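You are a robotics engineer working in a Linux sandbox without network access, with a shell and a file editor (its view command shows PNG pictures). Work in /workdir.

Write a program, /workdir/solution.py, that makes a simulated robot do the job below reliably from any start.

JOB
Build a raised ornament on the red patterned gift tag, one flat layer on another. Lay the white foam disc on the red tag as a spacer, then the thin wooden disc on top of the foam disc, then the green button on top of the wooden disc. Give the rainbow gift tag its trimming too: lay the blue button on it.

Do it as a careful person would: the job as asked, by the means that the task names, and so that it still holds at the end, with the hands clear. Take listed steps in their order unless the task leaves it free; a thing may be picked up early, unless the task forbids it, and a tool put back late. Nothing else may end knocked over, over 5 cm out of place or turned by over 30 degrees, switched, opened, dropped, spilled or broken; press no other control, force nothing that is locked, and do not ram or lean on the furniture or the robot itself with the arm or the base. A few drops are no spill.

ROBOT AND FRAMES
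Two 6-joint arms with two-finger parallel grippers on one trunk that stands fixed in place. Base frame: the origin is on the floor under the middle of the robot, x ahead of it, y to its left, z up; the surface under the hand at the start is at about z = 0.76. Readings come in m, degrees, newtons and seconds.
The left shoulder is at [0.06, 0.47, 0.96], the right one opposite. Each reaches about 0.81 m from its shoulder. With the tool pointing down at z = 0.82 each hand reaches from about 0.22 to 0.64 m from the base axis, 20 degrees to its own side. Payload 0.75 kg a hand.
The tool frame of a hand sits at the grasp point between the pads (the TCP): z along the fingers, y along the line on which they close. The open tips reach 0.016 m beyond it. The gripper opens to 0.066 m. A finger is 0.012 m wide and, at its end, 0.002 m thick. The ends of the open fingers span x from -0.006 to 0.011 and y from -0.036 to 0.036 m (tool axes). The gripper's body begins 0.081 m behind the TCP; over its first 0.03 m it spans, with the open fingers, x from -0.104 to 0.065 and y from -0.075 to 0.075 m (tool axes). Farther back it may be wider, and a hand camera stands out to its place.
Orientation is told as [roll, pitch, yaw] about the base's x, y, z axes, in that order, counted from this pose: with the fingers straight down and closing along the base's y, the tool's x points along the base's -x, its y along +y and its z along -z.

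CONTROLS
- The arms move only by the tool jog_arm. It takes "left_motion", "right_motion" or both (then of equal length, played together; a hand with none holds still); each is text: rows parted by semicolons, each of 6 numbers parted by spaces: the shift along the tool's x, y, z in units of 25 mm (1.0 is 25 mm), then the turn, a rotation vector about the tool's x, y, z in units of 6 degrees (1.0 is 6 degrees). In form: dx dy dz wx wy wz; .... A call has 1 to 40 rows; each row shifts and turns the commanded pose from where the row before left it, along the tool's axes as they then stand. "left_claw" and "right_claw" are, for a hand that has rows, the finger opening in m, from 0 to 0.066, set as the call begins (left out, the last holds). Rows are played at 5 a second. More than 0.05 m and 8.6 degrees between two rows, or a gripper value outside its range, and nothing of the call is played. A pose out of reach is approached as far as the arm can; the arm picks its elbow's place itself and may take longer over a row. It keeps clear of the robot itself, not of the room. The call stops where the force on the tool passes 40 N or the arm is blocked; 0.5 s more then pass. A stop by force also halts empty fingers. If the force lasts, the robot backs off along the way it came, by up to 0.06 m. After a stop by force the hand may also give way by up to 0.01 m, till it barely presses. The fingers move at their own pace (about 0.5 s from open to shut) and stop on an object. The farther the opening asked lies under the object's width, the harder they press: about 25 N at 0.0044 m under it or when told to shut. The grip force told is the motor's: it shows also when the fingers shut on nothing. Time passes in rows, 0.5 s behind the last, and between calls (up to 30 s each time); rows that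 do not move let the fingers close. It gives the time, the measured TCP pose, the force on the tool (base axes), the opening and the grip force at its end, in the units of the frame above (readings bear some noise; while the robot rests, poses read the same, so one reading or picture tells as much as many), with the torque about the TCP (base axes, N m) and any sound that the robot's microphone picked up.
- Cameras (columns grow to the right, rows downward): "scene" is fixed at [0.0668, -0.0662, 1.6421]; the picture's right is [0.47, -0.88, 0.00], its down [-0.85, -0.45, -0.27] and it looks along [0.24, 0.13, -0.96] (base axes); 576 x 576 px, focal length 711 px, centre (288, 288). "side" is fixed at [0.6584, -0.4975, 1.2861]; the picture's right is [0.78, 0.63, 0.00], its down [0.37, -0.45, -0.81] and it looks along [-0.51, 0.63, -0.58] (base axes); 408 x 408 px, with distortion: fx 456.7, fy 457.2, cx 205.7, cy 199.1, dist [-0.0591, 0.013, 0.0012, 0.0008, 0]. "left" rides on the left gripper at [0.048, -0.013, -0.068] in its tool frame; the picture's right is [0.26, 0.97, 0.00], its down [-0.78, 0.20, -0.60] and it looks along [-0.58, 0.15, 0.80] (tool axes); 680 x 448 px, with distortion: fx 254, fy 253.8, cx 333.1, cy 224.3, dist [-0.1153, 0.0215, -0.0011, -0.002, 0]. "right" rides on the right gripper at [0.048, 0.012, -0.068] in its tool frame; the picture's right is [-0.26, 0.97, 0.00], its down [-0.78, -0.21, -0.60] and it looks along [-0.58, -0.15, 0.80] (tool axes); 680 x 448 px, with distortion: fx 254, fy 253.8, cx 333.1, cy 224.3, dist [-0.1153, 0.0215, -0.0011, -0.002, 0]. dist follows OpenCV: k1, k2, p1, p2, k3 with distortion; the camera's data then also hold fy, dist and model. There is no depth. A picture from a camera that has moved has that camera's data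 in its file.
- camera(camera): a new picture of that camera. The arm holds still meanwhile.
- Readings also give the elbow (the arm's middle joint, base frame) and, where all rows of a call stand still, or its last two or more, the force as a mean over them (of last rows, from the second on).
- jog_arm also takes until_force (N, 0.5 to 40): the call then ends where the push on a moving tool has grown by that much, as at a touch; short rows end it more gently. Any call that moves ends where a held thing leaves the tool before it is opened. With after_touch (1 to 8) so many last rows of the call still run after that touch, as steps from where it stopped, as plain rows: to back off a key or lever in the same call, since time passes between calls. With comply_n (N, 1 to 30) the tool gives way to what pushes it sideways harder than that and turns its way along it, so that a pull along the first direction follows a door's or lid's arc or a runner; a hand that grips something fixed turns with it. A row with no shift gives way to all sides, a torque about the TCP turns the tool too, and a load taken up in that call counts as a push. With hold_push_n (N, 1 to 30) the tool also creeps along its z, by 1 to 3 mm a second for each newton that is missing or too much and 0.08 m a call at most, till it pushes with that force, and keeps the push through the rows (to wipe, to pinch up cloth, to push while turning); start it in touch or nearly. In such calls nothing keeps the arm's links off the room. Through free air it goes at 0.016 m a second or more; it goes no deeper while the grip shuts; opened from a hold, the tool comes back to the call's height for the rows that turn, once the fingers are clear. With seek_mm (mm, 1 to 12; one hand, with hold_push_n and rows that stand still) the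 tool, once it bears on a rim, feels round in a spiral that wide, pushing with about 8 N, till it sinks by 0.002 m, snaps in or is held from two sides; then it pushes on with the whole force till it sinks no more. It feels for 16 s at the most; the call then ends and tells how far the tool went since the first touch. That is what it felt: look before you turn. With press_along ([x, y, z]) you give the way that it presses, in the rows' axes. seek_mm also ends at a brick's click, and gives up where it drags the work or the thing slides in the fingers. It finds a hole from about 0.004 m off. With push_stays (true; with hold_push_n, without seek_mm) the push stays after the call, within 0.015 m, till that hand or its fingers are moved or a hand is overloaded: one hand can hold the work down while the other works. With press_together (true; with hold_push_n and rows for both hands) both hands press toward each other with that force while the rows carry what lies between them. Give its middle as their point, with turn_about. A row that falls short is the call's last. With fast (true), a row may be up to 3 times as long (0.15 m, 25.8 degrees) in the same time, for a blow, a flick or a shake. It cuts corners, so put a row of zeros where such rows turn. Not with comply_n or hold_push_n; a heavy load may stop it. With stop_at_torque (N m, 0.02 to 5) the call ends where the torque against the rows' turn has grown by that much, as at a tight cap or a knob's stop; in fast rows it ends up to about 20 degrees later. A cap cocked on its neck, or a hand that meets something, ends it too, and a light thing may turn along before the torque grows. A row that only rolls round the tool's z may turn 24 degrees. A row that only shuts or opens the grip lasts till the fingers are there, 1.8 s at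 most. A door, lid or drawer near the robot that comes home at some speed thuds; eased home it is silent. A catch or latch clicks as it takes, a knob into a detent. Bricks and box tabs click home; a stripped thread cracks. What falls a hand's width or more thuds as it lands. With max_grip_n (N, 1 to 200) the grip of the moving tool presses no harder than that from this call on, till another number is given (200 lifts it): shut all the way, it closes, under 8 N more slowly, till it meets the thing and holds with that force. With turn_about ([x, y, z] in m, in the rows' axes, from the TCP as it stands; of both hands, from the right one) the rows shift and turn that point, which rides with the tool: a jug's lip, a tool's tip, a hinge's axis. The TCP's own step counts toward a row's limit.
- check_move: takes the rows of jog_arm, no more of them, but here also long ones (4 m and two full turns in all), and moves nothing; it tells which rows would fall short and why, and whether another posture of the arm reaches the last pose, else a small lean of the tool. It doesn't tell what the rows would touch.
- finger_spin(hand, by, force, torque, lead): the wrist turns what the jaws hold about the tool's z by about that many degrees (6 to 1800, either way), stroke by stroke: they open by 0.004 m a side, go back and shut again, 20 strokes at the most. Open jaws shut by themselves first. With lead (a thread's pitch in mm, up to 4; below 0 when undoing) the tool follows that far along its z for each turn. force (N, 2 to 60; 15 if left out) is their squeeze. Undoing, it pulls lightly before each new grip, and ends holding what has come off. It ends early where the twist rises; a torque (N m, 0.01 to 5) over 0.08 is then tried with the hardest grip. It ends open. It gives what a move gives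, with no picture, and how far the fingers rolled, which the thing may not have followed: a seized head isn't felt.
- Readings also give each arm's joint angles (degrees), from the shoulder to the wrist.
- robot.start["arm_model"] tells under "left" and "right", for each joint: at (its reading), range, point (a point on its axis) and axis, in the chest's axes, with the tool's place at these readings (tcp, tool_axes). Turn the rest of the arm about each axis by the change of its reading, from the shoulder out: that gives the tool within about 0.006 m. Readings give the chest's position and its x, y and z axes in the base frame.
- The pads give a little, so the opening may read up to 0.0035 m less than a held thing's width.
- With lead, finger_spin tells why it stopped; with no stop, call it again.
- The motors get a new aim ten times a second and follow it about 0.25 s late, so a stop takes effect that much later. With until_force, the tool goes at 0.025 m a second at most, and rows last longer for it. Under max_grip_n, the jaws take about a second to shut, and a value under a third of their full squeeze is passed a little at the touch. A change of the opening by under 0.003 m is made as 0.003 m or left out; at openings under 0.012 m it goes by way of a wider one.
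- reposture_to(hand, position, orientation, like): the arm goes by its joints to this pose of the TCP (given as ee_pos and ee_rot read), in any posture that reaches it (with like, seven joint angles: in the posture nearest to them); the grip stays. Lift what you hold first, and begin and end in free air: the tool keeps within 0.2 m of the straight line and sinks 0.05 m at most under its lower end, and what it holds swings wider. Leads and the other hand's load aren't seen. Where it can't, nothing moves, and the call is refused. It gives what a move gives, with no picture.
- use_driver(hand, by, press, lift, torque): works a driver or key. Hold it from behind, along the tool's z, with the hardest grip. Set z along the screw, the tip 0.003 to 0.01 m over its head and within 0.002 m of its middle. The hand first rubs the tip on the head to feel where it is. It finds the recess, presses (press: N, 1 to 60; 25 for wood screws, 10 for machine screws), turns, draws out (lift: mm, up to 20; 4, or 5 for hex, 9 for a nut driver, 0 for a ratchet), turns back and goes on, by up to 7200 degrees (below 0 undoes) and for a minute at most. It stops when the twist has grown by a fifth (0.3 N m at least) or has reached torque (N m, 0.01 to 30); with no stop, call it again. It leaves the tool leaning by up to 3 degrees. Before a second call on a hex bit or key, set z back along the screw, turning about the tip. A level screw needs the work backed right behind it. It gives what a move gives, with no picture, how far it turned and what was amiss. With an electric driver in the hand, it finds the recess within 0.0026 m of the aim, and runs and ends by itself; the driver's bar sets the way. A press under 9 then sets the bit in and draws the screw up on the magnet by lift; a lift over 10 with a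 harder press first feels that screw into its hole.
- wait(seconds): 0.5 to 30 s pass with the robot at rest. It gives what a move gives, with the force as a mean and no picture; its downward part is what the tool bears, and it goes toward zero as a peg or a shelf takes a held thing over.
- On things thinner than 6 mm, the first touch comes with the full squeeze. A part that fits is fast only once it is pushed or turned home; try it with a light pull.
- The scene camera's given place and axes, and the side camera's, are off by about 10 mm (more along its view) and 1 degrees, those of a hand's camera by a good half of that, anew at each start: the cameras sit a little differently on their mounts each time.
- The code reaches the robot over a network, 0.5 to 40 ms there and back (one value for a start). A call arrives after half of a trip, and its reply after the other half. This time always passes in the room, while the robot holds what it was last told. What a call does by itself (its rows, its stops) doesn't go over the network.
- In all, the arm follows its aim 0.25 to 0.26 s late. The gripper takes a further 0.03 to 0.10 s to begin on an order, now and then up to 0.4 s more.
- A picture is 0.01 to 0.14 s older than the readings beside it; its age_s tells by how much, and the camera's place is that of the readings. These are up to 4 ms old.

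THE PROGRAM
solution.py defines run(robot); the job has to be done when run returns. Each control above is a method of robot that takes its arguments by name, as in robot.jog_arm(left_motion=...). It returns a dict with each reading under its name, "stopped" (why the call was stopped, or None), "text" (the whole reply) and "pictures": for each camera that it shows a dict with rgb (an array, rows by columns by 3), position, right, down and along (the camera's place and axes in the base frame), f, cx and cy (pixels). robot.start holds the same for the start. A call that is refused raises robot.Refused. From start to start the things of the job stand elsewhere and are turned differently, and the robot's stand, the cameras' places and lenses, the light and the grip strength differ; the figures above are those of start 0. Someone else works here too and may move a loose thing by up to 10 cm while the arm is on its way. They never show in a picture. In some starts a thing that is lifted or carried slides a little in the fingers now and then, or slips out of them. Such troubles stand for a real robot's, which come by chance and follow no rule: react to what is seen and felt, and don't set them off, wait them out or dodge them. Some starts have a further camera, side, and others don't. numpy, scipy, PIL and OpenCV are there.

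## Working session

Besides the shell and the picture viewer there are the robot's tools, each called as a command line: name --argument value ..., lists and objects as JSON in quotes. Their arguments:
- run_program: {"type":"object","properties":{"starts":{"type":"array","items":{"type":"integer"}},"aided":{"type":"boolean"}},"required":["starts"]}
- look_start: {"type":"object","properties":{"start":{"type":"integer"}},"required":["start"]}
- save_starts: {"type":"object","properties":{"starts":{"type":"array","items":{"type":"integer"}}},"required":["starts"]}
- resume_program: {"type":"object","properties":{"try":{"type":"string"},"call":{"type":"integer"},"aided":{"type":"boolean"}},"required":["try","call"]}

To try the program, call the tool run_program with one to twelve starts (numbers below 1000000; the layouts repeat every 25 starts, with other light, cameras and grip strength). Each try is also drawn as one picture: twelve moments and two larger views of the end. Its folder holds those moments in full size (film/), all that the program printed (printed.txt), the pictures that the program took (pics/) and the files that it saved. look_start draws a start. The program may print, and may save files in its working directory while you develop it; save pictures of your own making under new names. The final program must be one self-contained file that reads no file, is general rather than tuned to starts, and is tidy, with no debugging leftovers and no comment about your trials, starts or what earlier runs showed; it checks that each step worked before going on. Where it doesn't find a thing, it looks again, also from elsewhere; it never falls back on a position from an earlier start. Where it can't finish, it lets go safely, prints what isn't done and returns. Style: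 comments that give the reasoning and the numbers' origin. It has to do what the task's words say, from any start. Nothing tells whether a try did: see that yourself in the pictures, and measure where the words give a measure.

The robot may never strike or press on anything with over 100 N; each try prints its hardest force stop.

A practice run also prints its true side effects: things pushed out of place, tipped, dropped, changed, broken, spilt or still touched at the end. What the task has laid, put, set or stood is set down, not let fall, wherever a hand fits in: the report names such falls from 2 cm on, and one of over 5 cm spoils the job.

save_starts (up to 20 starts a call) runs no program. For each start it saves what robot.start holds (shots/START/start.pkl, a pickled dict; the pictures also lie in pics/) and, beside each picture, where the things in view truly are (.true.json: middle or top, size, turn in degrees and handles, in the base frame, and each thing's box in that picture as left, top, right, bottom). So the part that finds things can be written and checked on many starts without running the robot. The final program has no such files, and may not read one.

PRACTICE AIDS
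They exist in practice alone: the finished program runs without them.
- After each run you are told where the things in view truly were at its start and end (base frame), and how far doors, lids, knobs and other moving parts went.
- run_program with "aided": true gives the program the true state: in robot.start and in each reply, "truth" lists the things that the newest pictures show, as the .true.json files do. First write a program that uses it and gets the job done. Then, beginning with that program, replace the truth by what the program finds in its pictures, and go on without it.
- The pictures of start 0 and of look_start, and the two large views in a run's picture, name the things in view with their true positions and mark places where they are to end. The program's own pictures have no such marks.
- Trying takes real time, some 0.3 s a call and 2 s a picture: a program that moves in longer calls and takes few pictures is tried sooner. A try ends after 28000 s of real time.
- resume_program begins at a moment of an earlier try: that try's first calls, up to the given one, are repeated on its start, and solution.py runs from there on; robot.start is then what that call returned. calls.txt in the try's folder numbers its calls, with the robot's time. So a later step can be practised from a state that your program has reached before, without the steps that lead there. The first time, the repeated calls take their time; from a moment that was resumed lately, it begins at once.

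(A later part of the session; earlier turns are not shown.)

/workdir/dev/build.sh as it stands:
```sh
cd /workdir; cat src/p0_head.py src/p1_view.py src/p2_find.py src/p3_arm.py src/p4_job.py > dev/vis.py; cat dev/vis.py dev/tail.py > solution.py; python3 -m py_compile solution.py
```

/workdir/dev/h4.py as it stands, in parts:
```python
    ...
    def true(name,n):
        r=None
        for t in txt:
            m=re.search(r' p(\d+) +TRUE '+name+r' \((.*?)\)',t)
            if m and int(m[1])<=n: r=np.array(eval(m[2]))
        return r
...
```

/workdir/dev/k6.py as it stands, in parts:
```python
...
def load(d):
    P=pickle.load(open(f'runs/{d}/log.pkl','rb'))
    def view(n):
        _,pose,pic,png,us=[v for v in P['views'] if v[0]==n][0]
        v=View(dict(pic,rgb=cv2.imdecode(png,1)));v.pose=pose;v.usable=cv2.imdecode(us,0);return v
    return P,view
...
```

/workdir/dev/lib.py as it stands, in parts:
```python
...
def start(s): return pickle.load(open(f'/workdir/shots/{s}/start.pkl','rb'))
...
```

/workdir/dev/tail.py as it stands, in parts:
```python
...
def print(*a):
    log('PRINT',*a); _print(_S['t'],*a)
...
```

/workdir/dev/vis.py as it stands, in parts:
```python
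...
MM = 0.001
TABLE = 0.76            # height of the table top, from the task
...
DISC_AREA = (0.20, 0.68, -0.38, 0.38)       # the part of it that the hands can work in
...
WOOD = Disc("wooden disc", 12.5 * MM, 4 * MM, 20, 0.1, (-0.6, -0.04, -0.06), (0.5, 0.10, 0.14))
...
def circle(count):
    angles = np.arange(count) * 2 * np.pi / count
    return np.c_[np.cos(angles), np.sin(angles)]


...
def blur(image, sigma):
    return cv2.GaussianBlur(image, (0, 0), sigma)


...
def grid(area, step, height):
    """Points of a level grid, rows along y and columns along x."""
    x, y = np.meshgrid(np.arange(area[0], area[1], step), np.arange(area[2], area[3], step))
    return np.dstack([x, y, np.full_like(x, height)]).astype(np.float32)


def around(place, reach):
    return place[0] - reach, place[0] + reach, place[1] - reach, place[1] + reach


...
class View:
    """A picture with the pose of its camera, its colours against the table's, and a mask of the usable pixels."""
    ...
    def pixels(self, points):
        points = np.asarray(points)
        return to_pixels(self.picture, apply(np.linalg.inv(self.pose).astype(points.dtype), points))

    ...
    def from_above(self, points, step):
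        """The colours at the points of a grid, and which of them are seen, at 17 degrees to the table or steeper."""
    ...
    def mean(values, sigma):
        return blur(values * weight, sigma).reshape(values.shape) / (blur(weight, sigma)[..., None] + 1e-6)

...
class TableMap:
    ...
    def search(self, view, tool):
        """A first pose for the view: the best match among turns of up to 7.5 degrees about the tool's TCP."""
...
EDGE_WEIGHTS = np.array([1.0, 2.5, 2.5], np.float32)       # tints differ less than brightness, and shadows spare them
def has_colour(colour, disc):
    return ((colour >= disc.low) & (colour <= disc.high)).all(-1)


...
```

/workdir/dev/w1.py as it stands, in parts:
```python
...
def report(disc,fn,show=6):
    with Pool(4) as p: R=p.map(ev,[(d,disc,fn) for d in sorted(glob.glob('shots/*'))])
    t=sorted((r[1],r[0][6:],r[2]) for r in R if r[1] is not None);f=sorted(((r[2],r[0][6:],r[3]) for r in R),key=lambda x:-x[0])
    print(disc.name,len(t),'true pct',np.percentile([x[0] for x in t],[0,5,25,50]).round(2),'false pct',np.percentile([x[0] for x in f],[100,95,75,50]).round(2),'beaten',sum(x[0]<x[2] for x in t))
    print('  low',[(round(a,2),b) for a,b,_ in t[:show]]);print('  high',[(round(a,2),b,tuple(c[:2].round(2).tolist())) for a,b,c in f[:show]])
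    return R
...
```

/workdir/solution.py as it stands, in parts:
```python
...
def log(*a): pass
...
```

```bash
cd /workdir; sed -n 270,520p src/p4_job.py; cat dev/tail.py
```

```text
    def best_yaw(self, arm, disc, place, tilt):
        """The cost and the direction of the best grip on a disc at that place; the cost is endless if out of reach."""
        straight = np.arctan2(*(place - arm.shoulder)[1::-1])
        # The ground that the fingers sweep (across and along their closing), with their flare up to the foam's height.
        sweep = np.array([(x * MM, side * (disc.radius + y * MM))
                          for x in (-8, -4, 0, 4, 8) for y in (0, 3, 6, 9) for side in (-1, 1)])
        best = (np.inf, straight)
        for yaw in straight + np.radians(np.arange(-90, 91, 7.5)):
            stretch, bend = arm.posture(shifted(grip_pose(place, yaw, tilt), 0.03 * UP))
            if stretch > REACH or bend < LEAST_BEND:
                continue
            closing = heading(yaw + np.pi / 2)
            cost = 0.6 * abs(yaw - straight) + max(0.0, stretch - 0.565) / 0.025    # a stretched arm is less exact
            for other in self.places.keys() - {disc}:
                if self.outside(other, place) < 0:
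                    if other in DISCS:      # one finger would meet an off-centre disc of the pile first and push it
                        cost += max(0.0, abs((place - self.places[other]) @ closing) / (2 * MM) - 1.5)
                elif self.top(other) > place[2] + 0.2 * MM:
                    lack = max(0.0, 1 - self.outside(other, place + sweep @ [heading(yaw), closing]).min() / (4 * MM))
                    cost += 0.3 * min(lack, 4) if other is RED else 4 * lack ** 2       # RED is thin enough to stand on
            best = min(best, (cost, yaw))
        return best

    def plan(self, disc, start, end):
        """The best arm and lean for a move. Far places need a lean, and a disc must be laid with the one it had."""
        grips = []
        for arm in self.arms:
            for tilt in np.radians(np.arange(0, 29, 4)):
                first, pick_yaw = self.best_yaw(arm, disc, start, tilt)
                second, lay_yaw = self.best_yaw(arm, disc, end, tilt)
                # Past 20 degrees (0.35), little but a corner of each fingertip meets a thin disc.
                lean = np.degrees(tilt) / 10 + (tilt / 0.35) ** 4
                grips.append(Grip(first + second + lean, arm, tilt, pick_yaw, lay_yaw))
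        return min(grips, key=lambda grip: grip.cost)

    def relay(self, disc, end, direct):
        """A free place in the middle over which two moves cost less than the direct one, with the first's grip."""
        spots = grid((0.27, 0.46, -0.09, 0.091), 0.03, TABLE).reshape(-1, 3).astype(float)
        room = np.min([self.outside(other, spots) for other in self.places], axis=0)
        best = (direct.cost, end, direct)
        rank = np.linalg.norm(spots[:, :2] - (0.3, 0), axis=1) + (room < disc.radius + 0.01)    # both hands reach there
        for spot in spots[np.argsort(rank)[:4]]:
            first, second = self.plan(disc, self.places[disc], spot), self.plan(disc, spot, end)
            if first.cost + second.cost + 2 < best[0]:
                best = (first.cost + second.cost + 2, spot, first)
        return best[1:]

    # ---- acting

    @staticmethod
    def park(arm):
        """Takes a hand up and to its own side, out of the scene camera's sight of the things."""
        place = np.array([0.36, 0.43 * arm.outward, TABLE + 0.19])
        if np.linalg.norm(arm.tool[:3, 3] - place) > 0.03:
            arm.rise_to(CLEAR)
            arm.travel(pose_of(place, pointing(0)), claw=OPEN)

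    @staticmethod
    def check_hold(arm):
        if not arm.holds():
            raise Trouble(f"the {arm.disc.name} isn't in the fingers")

    def pick(self, disc, grip):
        """Steers the open fingers round a disc by looks from 40 mm and from 6 mm above it, feels down and grips."""
        arm, bias = grip.arm, np.median(self.touches or [0])

        def pose(height):
            # An error in the map's scale puts the fingertips too far along the line of sight; earlier touches tell it.
            grasp = grip_pose(self.places[disc], grip.pick_yaw, grip.tilt)
            sight = grasp[:3, :3] @ (arm.mount[:3, 3] - [TIP_NEAR, 0, TIP_Z])
            return shifted(grasp, height * UP + sight / sight[2] * bias)

        arm.travel(pose(CLEAR - TABLE - TIP_Z))
        arm.travel(pose(0.04), claw=2 * (disc.radius + MARGIN))
        view = self.look(arm)
        # A picture that doesn't match the map leaves the arm's offset stale, by up to 20 mm where the hand leans.
        place, score = find_disc(view, disc, around(self.places[disc], 25 * MM), self.places[disc][2])
        log('close', disc.name, round(score, 2))
        if score > DISC_FOUND:
            self.places[disc] = place
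        if not ((score > DISC_FOUND or self.riders(disc)) and self.measure(disc, view)):
            self.doubted[disc].append(self.places.pop(disc))
            raise Trouble(f"the {disc.name} isn't where it was seen")
        for _ in range(3):
            arm.arrive(pose(disc.height + 6 * MM))
            if not self.measure(disc, self.look(arm)):
                raise Trouble(f"the {disc.name} has moved")
            if apart(arm.tool[:3, 3] + CREEP, pose(0)[:3, 3]) < 1.2 * MM:
                break
        # On the pile the fingers stop halfway down the disc, or they would take the one below along.
        foot = self.places[disc]
        felt = arm.feel_down(pose(0)[2, 3], -disc.height / 2 if on_pile(foot) else 6 * MM)
        early = arm.tool[2, 3] - pose(0)[2, 3]
        log('felt', felt, round(early / MM, 2), show(difference(arm.tool, pose(0))), 'bias', round(bias / MM, 2))
        if early > disc.height + MM:
            raise Trouble(f"the fingers came down on something beside the {disc.name}")
        if felt and not on_pile(foot):
            self.touches.append(np.clip(early + bias, -2 * MM, 2 * MM))
            foot = foot + (early - np.clip(early, -MM, MM)) * UP        # beyond the scatter: it lies on the mat
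        if disc is FOAM:
            arm.ease_off()                  # its gentle grip couldn't push the fingertips over the table
        arm.set_fingers(0, disc.grip)
        arm.disc, arm.held = disc, apply(np.linalg.inv(arm.tool), foot) * (1, 0, 1)     # the fingers have centred it
        log('grip', arm.gap, show(difference(arm.tool, pose(0))), (arm.held / MM).round(1))
        self.check_hold(arm)
        if disc is not FOAM:
            arm.ease_off()

    def carry(self, arm, end, axes):
        """Takes the held disc over to above end, only 14 mm above what is in the way, so that a slip does no harm."""
        start = apply(arm.tool, arm.held)
        way = np.linspace(start, end, 30)
        tops = [self.top(other) for other in self.places
                if other not in [arm.disc] + self.riders(arm.disc) and self.outside(other, way).min() < 0.04]
        height = max(tops + [end[2], self.level_at(start, arm.disc)]) + 14 * MM
        arm.rise_to(arm.tool[2, 3] + height - start[2])
        self.check_hold(arm)
        arm.travel(pose_of(np.r_[end[:2], height] - axes @ arm.held, axes), pace=20 * MM)

    def watch_held(self, arm):
        """A look from the hand, which shows whether the held disc has slid. The foam is too far out of round for it."""
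        self.check_hold(arm)
        view = self.look(arm)
        self.shift_pile(arm.disc, apply(arm.tool, arm.held))
        if arm.disc is not FOAM and self.measure(arm.disc, view, 5 * MM):
            arm.held = apply(np.linalg.inv(arm.tool), self.places[arm.disc])
            log('held', (arm.held / MM).round(1))
        return view

    def bring(self, base, end, grip):
        """Carries the held disc to its base, and after it if that has been moved; gives the base, spot and axes."""
        arm, disc, yaw = grip.arm, grip.arm.disc, grip.lay_yaw
        origin = self.places[disc]
        for _ in range(4):
            self.carry(arm, end, pointing(yaw, grip.tilt))
            view = self.watch_held(arm)
            if base is None:
                return base, end, pointing(yaw, grip.tilt)
            if base in DISCS and self.measure(base, view, 5 * MM):
                return base, self.spot_on(base, disc), pointing(yaw, grip.tilt)
            found = self.locate(base, [view.without(cylinder(disc, self.places[disc])), self.scene_view()])
            if found and base in TAGS and apart(self.spot_on(base, disc), end) < 4 * MM:
                return base, end, pointing(yaw, grip.tilt)
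            ready = found and (base in TAGS or self.rests_on(base, BASES[base]))
            cost, yaw = self.best_yaw(arm, disc, self.spot_on(base, disc), grip.tilt) if ready else (np.inf, 0)
            if cost > AWKWARD:
                # The base is gone, off its own place or out of this grip's reach: the disc goes back for a new plan.
                base, end, yaw = None, origin, grip.pick_yaw
            else:
                end = self.spot_on(base, disc)
        raise Trouble(f"the place for the {disc.name} isn't seen clearly")

    def lower(self, arm, end, axes):
        """Lowers the held disc onto end. The foam would give before a touch is felt and be dragged along, so over
        the pile the disc stops at the height seen, within a millimetre of it."""
        goal = pose_of(end - axes @ arm.held, axes)
        arm.arrive(shifted(goal, 6 * MM * UP))
        self.check_hold(arm)
        felt = arm.feel_down(goal[2, 3], -1.4 * MM if on_pile(end) else 6 * MM)
        log('lowered', felt, show(difference(arm.tool, goal)))
        if felt:
            arm.ease_off()

    def lay(self, base, end, grip):
        """Sets the held disc down on the base, or without one at end, and checks how it lies."""
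        arm, disc = grip.arm, grip.arm.disc
        base, end, axes = self.bring(base, end, grip)
        self.lower(arm, end, axes)
        aim = end
        # A last look before the fingers open: a disc that is off the pile's middle is lifted and set down again.
        for tolerance in (1.6 * MM, 2 * MM, 2.4 * MM) if base in DISCS else ():
            self.watch_held(arm)
            log('off', ((self.places[disc] - end) / MM).round(1))
            if apart(self.places[disc], end) < tolerance:
                break
            aim = aim + 0.5 * np.clip(end - self.places[disc], -2 * MM, 2 * MM) * (1, 1, 0)     # half of it is chance
            arm.rise_to(arm.tool[2, 3] + 8 * MM)
            self.lower(arm, aim, axes)
        self.let_go(arm)
        view = self.look(arm)
        pile = [other for other in DISCS[::-1] if other is disc or disc in self.riders(other)]
        if all([self.measure(member, view, 5 * MM) for member in pile]) and self.rests_on(disc, BASES[disc]):
            self.laid.add(disc)
            log('LAID', disc.name, ((self.places[disc] - self.places[BASES[disc]]) / MM).round(1))

    def let_go(self, arm):
        """Opens wide enough for the foam to spring back, or to clear the whole pile, and rises."""
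        disc, foot = arm.disc, apply(arm.tool, arm.held)
        if arm.holds():
            self.shift_pile(disc, np.r_[foot[:2], self.level_at(foot, disc)])
        arm.disc = None
        arm.set_fingers(2 * ((FOAM if on_pile(foot) else disc).radius + MARGIN))
        arm.rise_to(arm.tool[2, 3] + 0.03)

    def free_hands(self):
        """After a failed move: what is still in the fingers is set down where it is."""
        for arm in self.arms:
            if arm.disc:
                try:
                    if arm.gap > 2 * MM:                    # shut on nothing, the fingers read under 1 mm
                        foot = apply(arm.tool, arm.held)
                        self.lower(arm, np.r_[foot[:2], self.level_at(foot, arm.disc)], arm.tool[:3, :3])
                finally:
                    self.let_go(arm)

    def do(self, disc, base):
        """Moves a disc onto its base or, if no one grip suits both places, to a free place on the way."""
        end = self.spot_on(base, disc)
        grip = self.plan(disc, self.places[disc], end)
        if grip.cost > AWKWARD:
            spot, grip = self.relay(disc, end, grip)
            if spot is not end:
                base, end = None, spot
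        log('plan', disc.name, grip.arm.side, round(grip.cost, 1), np.degrees(grip[2:]), base and base.name)
        if grip.cost == np.inf:
            raise Trouble(f"the {disc.name} or its place is out of reach")
        self.pick(disc, grip)
        self.lay(base, end, grip)

    def next_step(self):
        """The first disc that isn't laid, with its base, or None; what is missing up to there is looked for."""
        for disc, base in BASES.items():
            for thing in (disc, base):
                if thing not in self.places:
                    self.look_around(thing)
            if disc not in self.laid:
                return disc, base
        return None


def run(robot):
    """Each round looks at the whole table and then does the first step that is not done, or no longer holds."""
    job = Job(robot)
    for left in range(ROUNDS, -1, -1):
        try:
            job.free_hands()
            if not job.calibrated:
                job.calibrate()
            job.survey()
            step = job.next_step()
            if step is None or not left:
                break
            job.do(*step)
        except (Trouble, robot.Refused) as trouble:
            print(f"A move failed: {trouble}.")
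    for disc, base in BASES.items():
        if not (disc in job.laid and job.rests_on(disc, base)):
            print(f"Not done: the {disc.name} isn't seen to be laid on the {base.name}.")


# ======== dev tail
import pickle as _pk, time as _time
np.set_printoptions(precision=4, suppress=True, linewidth=200)
_N={"spare dauber foam":"foam","wooden disc":"wood","green button":"green","blue button":"blue","red gift tag":"red","rainbow gift tag":"rainbow"}
_S={'t':0,'n':0,'pics':0,'truth':{},'log':[]}
def show(x): return np.r_[x[:3]*1000,np.degrees(x[3:6])].round(1)
_F=[]
def log(*a):
    line='%5.0f #%d p%d '%(_S['t'],_S['n'],_S['pics'])+' '.join(str(x) for x in a)
    _F.append(line)
    if a[0] in('STOPPED',): _print(line[:160])
_print=print
def print(*a):
    log('PRINT',*a); _print(_S['t'],*a)
class _Rob:
    def __init__(s,r): s.r=r; s.start=r.start; s.Refused=r.Refused
    def __getattr__(s,k):
        f=getattr(s.r,k)
        def g(**kw):
            r=f(**kw);_S['n']+=1;_S['t']=r.get('t',_S['t'])
            if k=='camera':_S['pics']+=1
            _S['log'].append((k,kw,{a:b for a,b in r.items() if a not in('pictures','text','truth')}))
            if r.get('stopped'): log('STOPPED',r['stopped'])
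            tr=r.get('truth')
            if tr and k=='camera':
                for t in (tr if isinstance(tr,list) else tr['things']):
                    if t['name'] in _N:
                        v=(tuple(t['centre']),t.get('tilt'))
                        if _S['truth'].get(t['name'])!=v: log('   TRUE',_N[t['name']],*v,t.get('yaw'))
                        _S['truth'][t['name']]=v
            return r
        return g
_view_init=View.__init__
_views=[]
def _vi(s,p):
    _view_init(s,p);_views.append((_S['pics'],s))
View.__init__=_vi
_looks=[]
_look=Job.look
def _lk(s,arm):
    rec=dict(n=_S['pics']+1,side=arm.side,reading=arm.reading,before=arm.offset,mount=arm.mount,places={k.name:v.copy() for k,v in s.places.items()},turns={k.name:v for k,v in s.turns.items()},disc=arm.disc and arm.disc.name,held=arm.held,gap=arm.gap,scene=s.map.view.pose,mapn=[n for n,v in _views if v.picture is s.map.view.picture][0])
    v=_look(s,arm);rec['after']=arm.offset;_looks.append(rec);return v
Job.look=_lk
_run=run
def run(robot):
    t0=_time.process_time()
    try: _run(_Rob(robot))
    finally:
        _pk.dump({'log':_S['log'],'looks':_looks,'views':[(n,v.pose,{k:x for k,x in v.picture.items() if k!='rgb'},cv2.imencode('.png',v.picture['rgb'])[1],cv2.imencode('.png',v.usable)[1]) for n,v in _views]},open('log.pkl','wb'))
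        open('log.txt','w').write('\n'.join(_F)+'\n')
        _print('cpu %.0f s'%(_time.process_time()-t0))
```

```bash
cd /workdir; cat dev/w1.py dev/k6.py dev/m7.py dev/g1.py dev/g2.py dev/faults.py; ls runs | tail -40
```

```text
import sys,json,glob,pickle,numpy as np,cv2
sys.path.insert(0,'dev')
import lib
from vis import *
import vis
from multiprocessing import Pool
N={"spare dauber foam":FOAM,"wooden disc":WOOD,"green button":GREEN,"blue button":BLUE}
def shot(d):
    p=pickle.load(open(d+'/start.pkl','rb'))['pictures']['scene'];v=View(p)
    t=json.load(open(d+'/pics/000_scene.true.json'));t=t if isinstance(t,list) else t['things']
    T={}
    for x in t:
        if x['name'] in N:
            b=[x[k] for k in x if 'box' in k][0];disc=N[x['name']]
            T[disc]=lib.onplane(p,v.pose,np.array([b[0]+b[2]-1,b[1]+b[3]-1])/2,TABLE+disc.height/2)
    return v,T
def ev(a):
    d,disc,fn=a;cv2.setNumThreads(1)
    v,T=shot(d);tr=T.get(disc)
    f=fn(v,disc,DISC_AREA,doubted=[tr]*30 if tr is not None else [])
    if tr is None: return d,None,f[1],f[0],None
    ring=v.from_above(grid(around(tr,disc.radius+0.004),MM,TABLE),MM)[0]
    t=fn(v,disc,around(tr,0.005))
    return d,(t[1] if is_dark(ring).mean()<0.03 else None),f[1],f[0],tr
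def report(disc,fn,show=6):
    with Pool(4) as p: R=p.map(ev,[(d,disc,fn) for d in sorted(glob.glob('shots/*'))])
    t=sorted((r[1],r[0][6:],r[2]) for r in R if r[1] is not None);f=sorted(((r[2],r[0][6:],r[3]) for r in R),key=lambda x:-x[0])
    print(disc.name,len(t),'true pct',np.percentile([x[0] for x in t],[0,5,25,50]).round(2),'false pct',np.percentile([x[0] for x in f],[100,95,75,50]).round(2),'beaten',sum(x[0]<x[2] for x in t))
    print('  low',[(round(a,2),b) for a,b,_ in t[:show]]);print('  high',[(round(a,2),b,tuple(c[:2].round(2).tolist())) for a,b,c in f[:show]])
    return R
if __name__=='__main__':
    for d in DISCS: report(d,find_disc)
import pickle,sys,glob,time,numpy as np,cv2
sys.path.insert(0,'dev')
import lib
from vis import *
np.set_printoptions(precision=1,suppress=True,linewidth=200)
def show(x): return np.r_[x[:3]*1000,np.degrees(x[3:6])].round(1)
def load(d):
    P=pickle.load(open(f'runs/{d}/log.pkl','rb'))
    def view(n):
        _,pose,pic,png,us=[v for v in P['views'] if v[0]==n][0]
        v=View(dict(pic,rgb=cv2.imdecode(png,1)));v.pose=pose;v.usable=cv2.imdecode(us,0);return v
    return P,view
def place(m,v,tool,mount,sp):
    scene,to_tool=m.view.pose,np.linalg.inv(mount)
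    def doubts(p): return np.r_[difference(p[0]@to_tool,tool)/sp,difference(p[1],scene)/spread(1e-3*MM,1e-4)]
    return m.place([v],doubts)[0]
if __name__=='__main__':
  for d,ns in (('016_start0',(9,11,13,17,19,22,23,28)),('016_start1',(9,16,23,30))):
    P,view=load(d)
    for r in P['looks']:
        if r['n'] not in ns: continue
        mv=view(r['mapn']);mv.pose=r['scene'];m=TableMap(mv);v=view(r['n'])
        tool=nudged(r['reading'],r['before']);out=[]
        for mode in 'plain','wide','search':
            v.pose=tool@r['mount'];t=time.process_time()
            if mode=='search': m.search(v,tool)
            l=place(m,v,tool,r['mount'],spread(3*MM,1) if mode=='plain' else spread(6*MM,2))
            out.append('%s %.2f %s %.1fs'%(mode,l,show(difference(v.pose@np.linalg.inv(r['mount']),r['reading'])),time.process_time()-t))
        print(d,r['n'],' | '.join(out))
import sys;sys.path.insert(0,'dev')
from vis import *
A=[l.split() for l in open('runs/023_start8609/probe.txt')];B=[l.split() for l in open('runs/024_start13013/probe.txt')]
C=[(x,y,z) for x,y,z in [(a,b*s,c) for a,b,c in ((0.025,0.058,-0.05),(-0.025,0.05,-0.05),(0.01,0.023,0.016)) for s in (-1,1)]]
for a,b in zip(A,B):
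    g=grip_pose(np.array([float(a[2]),-0.05,TABLE]),np.radians(float(a[1])),np.radians(float(a[0])))
    print(a,b[2],round(apply(g,C)[:,0].min(),3))
import sys;sys.path.insert(0,'dev')
import lib,numpy as np
from vis import *
N={FOAM:"spare dauber foam",WOOD:"wooden disc",GREEN:"green button",BLUE:"blue button",RED:"red gift tag",RAINBOW:"rainbow gift tag"}
class R: pass
for s in range(25):
    r=R();r.start=lib.start(s);T=lib.truth(s)
    j=Job(r)
    for t,n in N.items():
        j.places[t]=np.r_[T[n]['centre'][:2],TABLE]
    j.turns[RED]=np.radians(T[N[RED]]['yaw']+93);j.turns[RAINBOW]=np.radians(T[N[RAINBOW]]['yaw']+91)
    out=[]
    for d,b in BASES.items():
        e=j.spot_on(b,d);g=j.plan(d,j.places[d],e)
        st=[x for p,y in((j.places[d],g.pick_yaw),(e,g.lay_yaw)) for x in (np.degrees(g.arm.posture(grip_pose(p,y,g.tilt))[1]),np.degrees(g.arm.solve(grip_pose(p,y,g.tilt),g.arm.zero)[4]))]
        out.append('%s c%4.1f t%2.0f b%2.0f/%2.0f %2.0f/%2.0f'%(g.arm.side[0],g.cost,np.degrees(g.tilt),*st))
        j.places[d]=e;j.laid.add(d)
    print('%2d'%s,' | '.join(out), max(T[N[d]]['centre'][2]-d.height/2 for d in DISCS).__round__(4), len(T))
import sys,time;sys.path.insert(0,'dev')
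import lib,numpy as np
from vis import *
N={FOAM:"spare dauber foam",WOOD:"wooden disc",GREEN:"green button",BLUE:"blue button",RED:"red gift tag",RAINBOW:"rainbow gift tag"}
class R: pass
rng=np.random.default_rng(0);n=0;kinds={}
for s in range(25):
  r=R();r.start=lib.start(s);T=lib.truth(s)
  for m in N:
    j=Job(r)
    for t,nm in N.items(): j.places[t]=np.r_[T[nm]['centre'][:2],TABLE]
    j.turns[RED]=np.radians(T[N[RED]]['yaw']+93);j.turns[RAINBOW]=np.radians(T[N[RAINBOW]]['yaw']+91)
    p0=j.places[m]
    for _ in range(200):
        p=p0+heading(rng.uniform(0,6.3))*rng.uniform(0.06,0.1);j.places[m]=p
        if p[0]<0.25: continue
        if m in DISCS and min(j.outside(o,p) for o in N if o is not m)>m.radius+0.008: break
        if m in TAGS and min(j.outside(m,j.places[o])-getattr(o,'radius',0.04) for o in N if o is not m)>0.008: break
    for d,b in BASES.items():
        e=j.spot_on(b,d);t0=time.process_time();g=j.plan(d,j.places[d],e);k='direct'
        if g.cost>AWKWARD:
            spot,g2=j.relay(d,e,g);k='relay' if spot is not e else 'awkward' if g.cost<np.inf else 'none'
            print(s,m.name,p.round(2)[:2],d.name,k,round(g.cost,1),'->',round(g2.cost,1),'tilt',round(np.degrees(g2.tilt)),spot.round(2)[:2],'%.1fs'%(time.process_time()-t0))
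        kinds[k]=kinds.get(k,0)+1
        j.places[d]=e;j.laid.add(d)
print(kinds)


# ======== dev faults (aided only)
_RED={0:(0.298,-0.08),1:(0.388,-0.039),2:(0.383,0.026),14:(0.376,-0.007),15:(0.38,-0.02),16:(0.25,0.02),17:(0.333,-0.112),18:(0.335,-0.14),20:(0.337,-0.095),21:(0.298,0.036),22:(0.416,-0.043),23:(0.369,-0.123),24:(0.314,-0.071)}
_done=set()
def _once(*k):
    if k in _done: return False
    _done.add(k); log('FAULT',*[getattr(x,'name',x) for x in k]); return True
def _layout(robot):
    tr=robot.start['truth']; tr=tr if isinstance(tr,list) else tr['things']
    c=[t['centre'] for t in tr if t['name']=='red gift tag']
    if not c: return None
    for k,v in _RED.items():
        if apart(v,c[0])<0.002: return k
def _drop(job,arm,at,axes):
    _carry(job,arm,at,axes)
    arm.set_fingers(2*arm.disc.radius+0.008); arm.set_fingers(0)
    raise Trouble('injected slip')
_carry=Job.carry
def _c(s,arm,end,axes):
    L=_S['L'];d=arm.disc;start=apply(arm.tool,arm.held)
    u=(start-end)*(1,1,0);u/=np.linalg.norm(u)+1e-9
    if L==14 and d is not FOAM and _once('drop',d): _drop(s,arm,{WOOD:(start+end)/2,GREEN:end+0.024*u,BLUE:start}[d],axes)
    if L==21 and d is WOOD and _once('drop',d): _drop(s,arm,end+0.017*u,axes)
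    if L==22 and d is GREEN and _once('drop',d): _drop(s,arm,end+0.015*u,axes)
    if L==23 and d is not GREEN and _once('drop',d):
        tag=RAINBOW if d is BLUE else RED
        way=np.linspace(end,start,200); e=way[np.argmin(abs(s.outside(tag,way)-0.001))]
        _drop(s,arm,np.r_[e[:2],end[2]],axes)
    if L==24 and d in(WOOD,GREEN) and _once('drop',d): _drop(s,arm,end+0.008*u,axes)
    _carry(s,arm,end,axes)
Job.carry=_c
_do=Job.do
def _d(s,disc,base):
    L=_S['L']
    if L==15 and disc is not GREEN and _once('basemoved',disc):
        sh=np.array([-0.04,-0.05,0]) if disc is not BLUE else np.array([0.03,0.06,0])
        for t in ([RED] if disc is FOAM else [RED,FOAM] if disc is WOOD else [RAINBOW]): s.places[t]=s.places[t]+sh
    if L==16 and _once('discmoved',disc): s.places[disc]=s.places[disc]+{FOAM:[0.02,-0.05,0],WOOD:[-0.02,-0.06,0],GREEN:[0.012,-0.012,0],BLUE:[0.0,0.02,0]}[disc]
    if L==17 and disc in(WOOD,BLUE) and _once('notfound',disc):
        s.places.pop(disc)
        if disc is BLUE: s.places.pop(base)
    _do(s,disc,base)
Job.do=_d
_plan=Job.plan
def _p(s,disc,start,end):
    g=_plan(s,disc,start,end)
    if _S['L'] in(0,1,2) and _once('tilt',disc):
        t=np.radians({0:32,1:28,2:32}[_S['L']]); a=g.arm
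        if _S['L']==2: t=np.radians(24)
        return g._replace(tilt=t,pick_yaw=s.best_yaw(a,disc,start,t)[1],lay_yaw=s.best_yaw(a,disc,end,t)[1])
    if _S['L']==18 and disc in(FOAM,BLUE) and _once('relay',disc): return g._replace(cost=20)
    return g
Job.plan=_p
_bring=Job.bring
def _b(s,base,end,grip):
    b,e,a=_bring(s,base,end,grip)
    if _S['L']==20 and base in DISCS and _once('offcentre',grip.arm.disc): e=e+[0.005,-0.005,0]
    return b,e,a
Job.bring=_b
_run2=run
def run(robot):
    _S['L']=_layout(robot); log('layout',_S['L'])
    _run2(robot)
016_start2
016_start20
016_start24
017_start0
017_start1
017_start29
017_start30
017_start37
018_start0
018_start16
018_start21
019_start1051
019_start1152
019_start142
019_start243
019_start344
019_start41
019_start445
019_start546
019_start647
019_start748
019_start849
019_start950
020_start1152
020_start950
021_start10811
021_start11912
021_start13013
021_start14114
021_start2003
021_start3104
021_start4205
021_start5306
021_start6407
021_start7508
021_start8609
021_start9710
022_start8609
023_start8609
024_start13013
```

```bash
cd /workdir; cp -r src src_v4; sh dev/build.sh; sed -i "s/        if x\['name'\] in N:/        if x['name'] in N and any('box' in k for k in x):/" dev/w1.py; ls shots | wc -l; python3 - <<'P'
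import json
t=json.load(open('shots/20000/pics/000_scene.true.json'));t=t if isinstance(t,list) else t['things']
for x in t[:4]: print(x)
P
time python3 dev/w1.py
```

```text
100
{'name': 'spare dauber foam', 'centre': [0.439, 0.065, 0.763], 'size': [0.03, 0.03, 0.007], 'yaw': 106.0, 'tilt': 0, 'foot_top_z': [0.76, 0.767], 'box': [270, 178, 293, 200]}
{'name': 'red gift tag', 'centre': [0.298, -0.08, 0.76], 'size': [0.072, 0.128, 0.0], 'yaw': -168.0, 'tilt': 0, 'foot_top_z': [0.76, 0.76], 'box': [325, 283, 433, 344]}
{'name': 'wooden disc', 'centre': [0.374, 0.045, 0.762], 'size': [0.025, 0.025, 0.004], 'yaw': 102.0, 'tilt': 0, 'foot_top_z': [0.76, 0.764], 'box': [278, 229, 298, 248]}
{'name': 'green button', 'centre': [0.443, -0.172, 0.761], 'size': [0.016, 0.016, 0.003], 'yaw': 140.0, 'tilt': 0, 'foot_top_z': [0.76, 0.763], 'box': [460, 209, 474, 222]}
white foam disc 96 true pct [0.66 0.69 0.73 0.75] false pct [0.5  0.35 0.31 0.27] beaten 0
  low [(0.66, '20'), (0.66, '25454'), (0.67, '20707'), (0.68, '23'), (0.68, '22323'), (0.69, '25555')]
  high [(0.5, '21515', (0.67, 0.24)), (0.47, '23434', (0.65, 0.21)), (0.45, '22828', (0.37, 0.09)), (0.37, '17', (0.34, 0.06)), (0.36, '30', (0.66, -0.07)), (0.35, '24949', (0.67, 0.05))]
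wooden disc 100 true pct [0.4  0.48 0.61 0.69] false pct [0.84 0.8  0.66 0.58] beaten 28
  low [(0.4, '22020'), (0.47, '9'), (0.47, '23434'), (0.48, '25858'), (0.48, '23737'), (0.48, '6')]
  high [(0.84, '21616', (0.51, 0.17)), (0.82, '39', (0.46, -0.2)), (0.82, '34', (0.58, 0.37)), (0.82, '22424', (0.44, 0.15)), (0.81, '22020', (0.49, -0.1)), (0.8, '10', (0.45, 0.07))]
green button 92 true pct [0.74 0.81 0.93 0.96] false pct [0.75 0.69 0.5  0.46] beaten 0
  low [(0.74, '25555'), (0.78, '22828'), (0.79, '21616'), (0.81, '30'), (0.81, '22525'), (0.82, '20')]
  high [(0.75, '23131', (0.51, 0.34)), (0.72, '11', (0.65, -0.32)), (0.72, '22424', (0.66, -0.21)), (0.72, '10', (0.67, -0.31)), (0.71, '26', (0.68, -0.29)), (0.69, '5', (0.68, -0.31))]
blue button 65 true pct [0.89 0.93 0.96 0.98] false pct [0. 0. 0. 0.] beaten 0
  low [(0.89, '25959'), (0.92, '20909'), (0.93, '25454'), (0.93, '20808'), (0.93, '22'), (0.93, '23939')]
  high [(0.0, '23232', (0.42, -0.04)), (0.0, '24949', (0.45, 0.21)), (0.0, '24343', (0.4, 0.02)), (0.0, '25757', (0.43, -0.04)), (0.0, '15', (0.4, 0.15)), (0.0, '21414', (0.48, 0.09))]
real	1m52.503s
user	2m59.721s
sys	0m40.593s
```

```bash
cd /workdir; cat > dev/w2.py <<'P'
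import sys;sys.path.insert(0,'dev')
from w1 import *
import k6,functools
def fd(view, disc, area, foot=TABLE, doubted=(), k=2, far=4.6):
    step = MM
    pad = int(disc.radius / step) + 7
    points = grid(np.array(area) + np.array([-1, 1, -1, 1]) * pad * step, step, foot + disc.height)
    colour, seen = view.from_above(points, step)
    colour = blur(colour, 0.7)
    fits = has_colour(colour, disc) & seen
    ring = np.zeros((2 * pad + 1,) * 2, np.float32)
    cv2.circle(ring, (pad, pad), int(round(disc.radius / step)) - 3, 1, 2)
    likely = cv2.filter2D(fits.astype(np.float32), -1, ring / ring.sum()) > 0.6
    trust = np.ones(likely.shape)
    for place in doubted[:1]:
        trust[np.linalg.norm(points[..., :2] - place[:2], axis=-1) < 2 * disc.radius] *= 0.0
    cells = np.argwhere(likely[pad:-pad, pad:-pad]) + pad
    def on_circle(image, middles, radius):
        offsets = np.round(circle(24) * radius / step).astype(int)
        return image[middles[:, :1] + offsets[:, 1], middles[:, 1:] + offsets[:, 0]]
    best = (None, 0.0)
    for first in range(0, len(cells), 20000):
        middles = cells[first:first + 20000]
        inside, outside = disc.radius - 1.6 * MM, disc.radius + 1.6 * MM
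        fall = (on_circle(colour, middles, inside) - on_circle(colour, middles, outside)) * EDGE_WEIGHTS
        edge = np.tanh(np.maximum(fall[..., 0] / disc.rim, np.hypot(fall[..., 1], fall[..., 2]) / 0.4))
        edge *= on_circle(seen, middles, outside) & on_circle(fits, middles, disc.radius - 3 * MM)
        score = (0.7 * np.sort(edge, axis=1)[:, 3:15].mean(1) + 0.3 * edge.mean(1))
        if k:
            alike = on_circle(fits, middles, disc.radius + far * MM)
            score = np.minimum(score, ((edge * alike).sum(1) + k) / (alike.sum(1) + k))
        score = score* trust[tuple(middles.T)]
        if score.max() > best[1]:
            best = (np.r_[points[tuple(middles[score.argmax()])][:2], foot].astype(float), float(score.max()))
    return best
if __name__=='__main__':
    P,view=k6.load('021_start8609')
    for k in 0,1,2:
        f=functools.partial(fd,k=k)
        a=f(view(8),WOOD,DISC_AREA);print(k,a,f(view(8),WOOD,DISC_AREA,doubted=[a[0]]),f(view(15),WOOD,around([0.208,-0.04],0.025)))
    report(WOOD,functools.partial(fd,k=1))
P
time python3 dev/w2.py; grep -n "wood" runs/021_start8609/log.txt | head -12
```

```text
0 (array([ 0.2, -0. ,  0.8]), 0.49112340807914734) (array([ 0.2, -0.1,  0.8]), 0.42638978362083435) (array([ 0.2, -0. ,  0.8]), 0.495883584022522)
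1 (array([0.5, 0. , 0.8]), 0.42204684019088745) (array([ 0.5, -0.3,  0.8]), 0.3071163296699524) (array([ 0.2, -0. ,  0.8]), 0.2936481237411499)
2 (array([0.5, 0. , 0.8]), 0.42204684019088745) (array([ 0.2, -0.1,  0.8]), 0.33080116907755536) (array([ 0.2, -0. ,  0.8]), 0.35786193067377264)
Still running in the background as job /tmp/bash_jobs.1000/c2613258b9c7 (pid 7202).
```

```bash
kill -- -$(cat /tmp/bash_jobs.1000/c2613258b9c7/pid); cd /workdir; cat > dev/w3.py <<'P'
import sys;sys.path.insert(0,'dev')
import cv2;cv2.setNumThreads(0)
from w2 import *
R=report(WOOD,functools.partial(fd,k=1),10)
pickle.dump(R,open('dev/R.pkl','wb'))
P
time timeout 300 python3 dev/w3.py
```

```text
wooden disc 100 true pct [0.4 0.5 0.6 0.7] false pct [0.6 0.5 0.4 0.4] beaten 1
  low [(0.4, '22020'), (0.47, '9'), (0.47, '23434'), (0.48, '25858'), (0.48, '23737'), (0.48, '6'), (0.48, '26'), (0.51, '1'), (0.51, '29'), (0.52, '25454')]
  high [(0.6, '24747', (0.27, 0.31)), (0.55, '25', (0.24, -0.28)), (0.54, '22020', (0.49, -0.1)), (0.54, '25353', (0.26, -0.29)), (0.53, '2', (0.26, -0.21)), (0.51, '21717', (0.26, -0.31)), (0.51, '21616', (0.51, 0.17)), (0.51, '38', (0.29, 0.3)), (0.5, '14', (0.25, -0.26)), (0.48, '10', (0.45, 0.07))]
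real	0m18.562s
user	0m34.257s
sys	0m1.906s
```

```bash
cd /workdir; cat > dev/w4.py <<'P'
import sys;sys.path.insert(0,'dev')
from w1 import *
R=pickle.load(open('dev/R.pkl','rb'))
def crop(d,c):
    p=pickle.load(open(d+'/start.pkl','rb'))['pictures']['scene'];v=View(p)
    pts=grid(around(c,0.035),0.0005,TABLE+0.004)[:140,:140]
    return cv2.remap(p['rgb'],v.pixels(pts).astype(np.float32),None,cv2.INTER_CUBIC)
t=sorted([r for r in R if r[1]],key=lambda r:r[1]);f=sorted(R,key=lambda r:-r[2])
rows=[np.hstack([crop(r[0],r[4]) for r in t[:8]]),np.hstack([crop(r[0],r[3]) for r in f[:8]]),np.hstack([crop(r[0],r[3]) for r in f[8:16]]),np.hstack([crop(r[0],r[3]) for r in f[40:48]])]
cv2.imwrite('dev/m0.png',np.vstack(rows)[...,::-1])
P
python3 dev/w4.py
```

```text
(no output)
```

View /workdir/dev/m0.png

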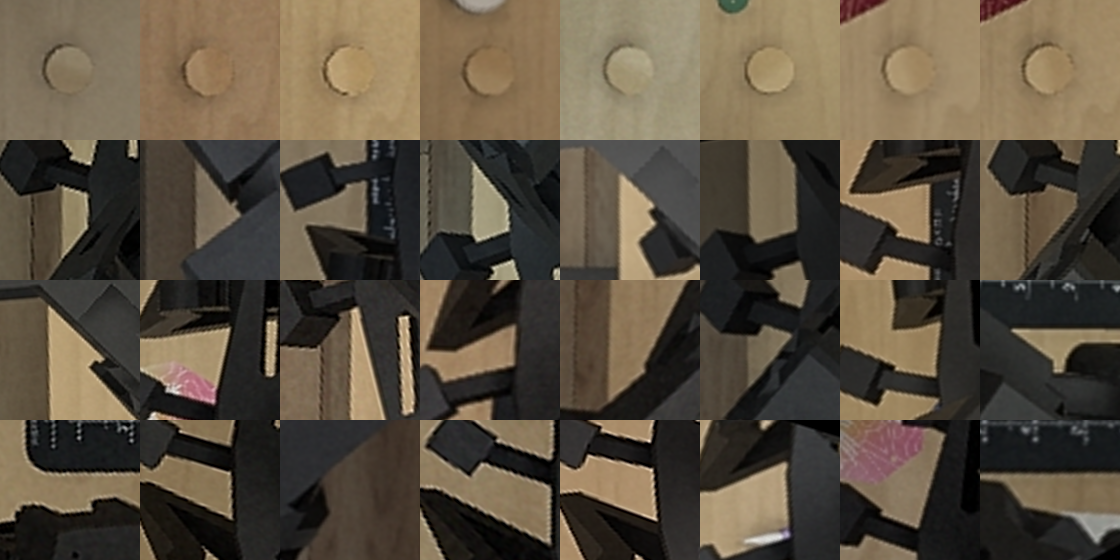

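```bash
cd /workdir; cat > dev/w5.py <<'P'
import sys;sys.path.insert(0,'dev')
import cv2;cv2.setNumThreads(0)
from w2 import *
import os,re
runs=[d[5:] for d in sorted(glob.glob('runs/0*')) if os.path.exists(d+'/log.pkl') and d[5:8]>='010']
def one(d):
    try: P,view=k6.load(d)
    except Exception as e: return None
    ns=[v[0] for v in P['views'] if v[2]['rgb' if False else 'f']>600]
    if len(ns)<2: return None
    v=view(ns[1]);out=[]
    for rim in (0.1,0.07,0.05):
        W=WOOD._replace(rim=rim)
        a=fd(v,W,DISC_AREA,k=1);b=fd(v,W,DISC_AREA,k=1,doubted=[a[0]]);out+=[a[1],b[1]]
    return out
with Pool(2) as p: R=np.array([r for r in p.map(one,runs) if r])
np.set_printoptions(precision=2)
print(len(R));print(np.percentile(R,[0,5,25,50,75,95,100],axis=0))
for rim in 0.07,0.05:
    with Pool(2) as p: Q=p.map(ev,[(d,WOOD,functools.partial(fd,k=1)) for d in []])
P
time timeout 500 python3 dev/w5.py
```

```text
62
[[0.42 0.22 0.46 0.28 0.5  0.34]
 [0.52 0.25 0.57 0.31 0.65 0.38]
 [0.61 0.27 0.73 0.35 0.83 0.44]
 [0.7  0.29 0.82 0.37 0.89 0.46]
 [0.76 0.33 0.85 0.41 0.91 0.5 ]
 [0.8  0.37 0.89 0.47 0.93 0.56]
 [0.85 0.4  0.94 0.49 0.98 0.59]]
real	1m19.935s
user	2m18.288s
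sys	0m6.909s
```

```bash
cd /workdir; grep -hE "lowered|plan|LAID|TRUE|off |PRINT|grip" runs/021_start14114/log.txt | cut -c1-170 | sed -n 1,80p
```

```text
    8 #3 p1    TRUE foam (0.428, -0.082, 0.763) 0 -25.0
    8 #3 p1    TRUE red (0.376, -0.007, 0.76) 0 102.0
    8 #3 p1    TRUE wood (0.47, -0.004, 0.762) 0 -62.0
    8 #3 p1    TRUE green (0.408, -0.166, 0.761) 0 -103.0
    8 #3 p1    TRUE blue (0.477, 0.08, 0.761) 0 -161.0
    8 #3 p1    TRUE rainbow (0.404, 0.162, 0.761) 0 -107.0
   40 #20 p8 plan white foam disc right 0.3 [ 0.     46.3712 55.5126] red gift tag
   85 #37 p10 grip 0.0242 [-1.9 -2.   1.4 -0.5  0.4 -0. ] [ 1.4  0.  17.4]
   89 #40 p11    TRUE foam (0.375, -0.006, 0.778) 0 -16.0
  102 #52 p12 lowered True [ 0.9  0.4 -0.6 -0.1  0.  -0. ]
  108 #57 p13    TRUE foam (0.377, -0.005, 0.764) 0 -16.0
  108 #57 p13 LAID white foam disc [1.2 1.3 0.4]
  117 #61 p14 plan wooden disc left 2.2 [ 12.     -49.3294 -56.469 ] white foam disc
  134 #71 p16 grip 0.0237 [1.  0.6 0.6 0.1 0.4 0.4] [ 6. -0. 18.]
  141 #76 p17    TRUE wood (0.377, -0.003, 0.777) 0 -69.0
  146 #80 p17 lowered False [-0.8  1.9  0.4  0.5  0.1 -0.1]
  146 #81 p18    TRUE wood (0.377, -0.004, 0.77) 0 -69.0
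  146 #81 p18 off [-0.6  1.7  0.1]
  155 #89 p18 lowered False [-1.2  0.9  0.5  0.4  0.3  0.1]
  155 #90 p19    TRUE wood (0.377, -0.005, 0.77) 0 -69.0
  155 #90 p19 off [-0.8  0.9  0.8]
  160 #94 p20    TRUE wood (0.376, -0.006, 0.769) 0 -69.0
  160 #94 p20 LAID wooden disc [-1.3 -0.9  7. ]
  170 #98 p21 plan green button right 0.3 [ 0.     40.7636 55.5473] wooden disc
  189 #111 p23 grip 0.0145 [ 1.  -1.3 -0.3 -0.2  0.1 -0.5] [ 3.8  0.  16.6]
  200 #118 p24    TRUE green (0.377, -0.004, 0.784) 0 -88.0
  212 #127 p24 lowered False [-0.3 -1.1  0.4 -0.2  0.4 -0.1]
  212 #128 p25    TRUE green (0.376, -0.008, 0.773) 0 -88.0
  212 #128 p25 off [-0.6 -1.6  0.2]
  224 #138 p25 lowered False [-1.   0.4 -0.9 -0.3  0.3 -0.2]
  224 #139 p26    TRUE green (0.375, -0.005, 0.772) 0 -87.0
  224 #139 p26 off [-0.9  1.1 -0.8]
  229 #143 p27    TRUE foam (0.379, -0.006, 0.764) 0 -16.0
  229 #143 p27    TRUE wood (0.384, -0.011, 0.769) 0 -69.0
  229 #143 p27    TRUE green (0.384, -0.01, 0.773) 0 -89.0
  229 #143 p27 LAID green button [-2.9  2.1  4. ]
  238 #147 p28 plan wooden disc left 0.5 [  4.     -56.4629 -56.365 ] white foam disc
  260 #159 p30 grip 0.0145 [ 1.8 -2.3  3.3 -0.3 -0.3 -0.2] [ 8. -0. 20.]
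  265 #164 p31    TRUE foam (0.382, -0.007, 0.764) 0 -10.0
  265 #164 p31    TRUE wood (0.39, -0.01, 0.769) 0 -61.0
  265 #164 p31    TRUE green (0.38, -0.008, 0.78) 6 -67.0
  275 #173 p31 lowered False [ 1.2 -0.3  2.  -0.  -0.1  0.2]
  275 #174 p32    TRUE green (0.385, -0.011, 0.776) 6 -67.0
  275 #174 p32 off [ 0.7 -0.4  2. ]
  282 #179 p33    TRUE foam (0.383, -0.005, 0.764) 0 -8.0
  282 #179 p33    TRUE wood (0.411, -0.001, 0.762) 0 -58.0
  282 #179 p33    TRUE green (0.407, -0.005, 0.766) 0 -71.0
  291 #183 p34 plan wooden disc right 1.2 [ 8.     30.4745 55.0169] white foam disc
  312 #198 p36 grip 0.0235 [ 0.3 -0.5 -0.  -0.1 -0.  -0.2] [ 5.2  0.  17.3]
  322 #205 p37    TRUE foam (0.382, -0.004, 0.764) 0 -8.0
  322 #205 p37    TRUE red (0.376, -0.005, 0.76) 0 102.0
  322 #205 p37    TRUE wood (0.381, -0.007, 0.78) 1 -33.0
  322 #205 p37    TRUE green (0.377, -0.011, 0.783) 1 -46.0
  328 #211 p37 lowered False [ 0.6 -1.1  0.5 -0.3  0.3 -0.2]
  328 #212 p38    TRUE wood (0.382, -0.005, 0.77) 0 -33.0
  328 #212 p38    TRUE green (0.378, -0.009, 0.773) 0 -46.0
  328 #212 p38 off [ 0.5 -0.8  0.4]
  333 #216 p39    TRUE wood (0.382, -0.005, 0.769) 0 -33.0
  333 #216 p39 LAID wooden disc [ 0.5 -1.3  7. ]
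  342 #220 p40 plan green button right 0.4 [ 4.     55.2187 55.1894] wooden disc
  360 #231 p42 grip 0.0145 [-0.8 -0.8  0.5 -0.6  0.  -0.3] [ 3.4 -0.  17.6]
  370 #239 p43    TRUE green (0.385, -0.002, 0.788) 0 -47.0
  376 #245 p43 lowered False [ 0.2 -0.5  1.2  0.  -0.1  0.1]
  376 #246 p44    TRUE green (0.382, -0.006, 0.774) 1 -46.0
  376 #246 p44 off [ 0.1 -0.6  1.1]
  380 #249 p45    TRUE green (0.382, -0.006, 0.773) 0 -46.0
  380 #249 p45 LAID green button [-0.2 -0.6  4. ]
  389 #253 p46 plan blue button left 0.4 [  0.     -43.3028 -42.024 ] rainbow gift tag
  412 #268 p48 grip 0.0147 [ 2.3  1.4 -0.   0.  -0.2  0.2] [ 4.8 -0.  16.6]
  419 #273 p49    TRUE blue (0.404, 0.164, 0.777) 0 -159.0
  419 #274 p50    TRUE blue (0.403, 0.164, 0.777) 0 -159.0
  428 #281 p50 lowered True [-0.6  0.   0.3 -0.1  0.1 -0.1]
  432 #285 p51    TRUE blue (0.405, 0.164, 0.764) 0 -159.0
  432 #285 p51 LAID blue button [1.  1.6 3. ]
```

```bash
cd /workdir; python3 - <<'P'
import glob,re,numpy as np,collections
D=collections.defaultdict(list)
for f in sorted(glob.glob('runs/0*/log.txt')):
    if f[5:8]<'014': continue
    cur=None
    for l in open(f):
        m=re.search(r' plan (\w+)',l)
        if m: cur=m.group(1)
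        m=re.search(r'lowered (\w+) \[(.*)\]',l)
        if m: D[cur,m.group(1)].append((float(m.group(2).split()[2]),f[5:-8]))
for k,v in sorted(D.items()):
    v.sort();print(k,len(v),np.percentile([x[0] for x in v],[0,5,25,50,75,100]).round(1),v[:4])
G=collections.defaultdict(list)
for f in sorted(glob.glob('runs/0*/log.txt')):
    if f[5:8]<'014': continue
    for l in open(f):
        m=re.search(r' plan (\w+)',l)
        if m: cur=m.group(1)
        m=re.search(r' grip ([\d.e-]+) ',l)
        if m: G[cur].append(float(m.group(1)))
for k,v in G.items(): v=sorted(v);print(k,len(v),v[:8],v[-4:])
P
```

```text
('blue', 'True') 45 [-5.6 -1.5 -1.1 -0.7 -0.4  0.3] [(-5.6, '017_start1'), (-1.9, '015_start17'), (-1.5, '021_start7508'), (-1.4, '014_start2')]
('green', 'False') 91 [-1.2 -0.6  0.   0.6  1.   2.3] [(-1.2, '020_start1152'), (-1.0, '016_start2'), (-0.9, '021_start14114'), (-0.8, '021_start2003')]
('white', 'True') 47 [-5.9 -2.9 -1.8 -1.2 -0.7  6.2] [(-5.9, '014_start10'), (-5.2, '014_start4'), (-3.0, '015_start18'), (-2.6, '014_start0')]
('wooden', 'False') 80 [-3.  -1.2  0.1  0.5  1.   6.5] [(-3.0, '016_start20'), (-2.6, '015_start20'), (-1.9, '015_start20'), (-1.3, '016_start2')]
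('wooden', 'True') 1 [0.8 0.8 0.8 0.8 0.8 0.8] [(0.8, '015_start15')]
white 49 [0.0192, 0.0192, 0.02, 0.0202, 0.0203, 0.0205, 0.0206, 0.021] [0.0243, 0.0244, 0.0244, 0.0248]
wooden 64 [0.0, 0.0, 0.0, 0.0009, 0.0145, 0.0234, 0.0235, 0.0235] [0.0239, 0.024, 0.024, 0.024]
green 62 [0.0, 0.0, 0.0, 0.0, 0.0143, 0.0143, 0.0144, 0.0144] [0.0148, 0.0148, 0.0148, 0.0149]
blue 50 [0.0143, 0.0143, 0.0143, 0.0143, 0.0144, 0.0144, 0.0144, 0.0144] [0.0148, 0.0148, 0.0148, 0.0148]
```

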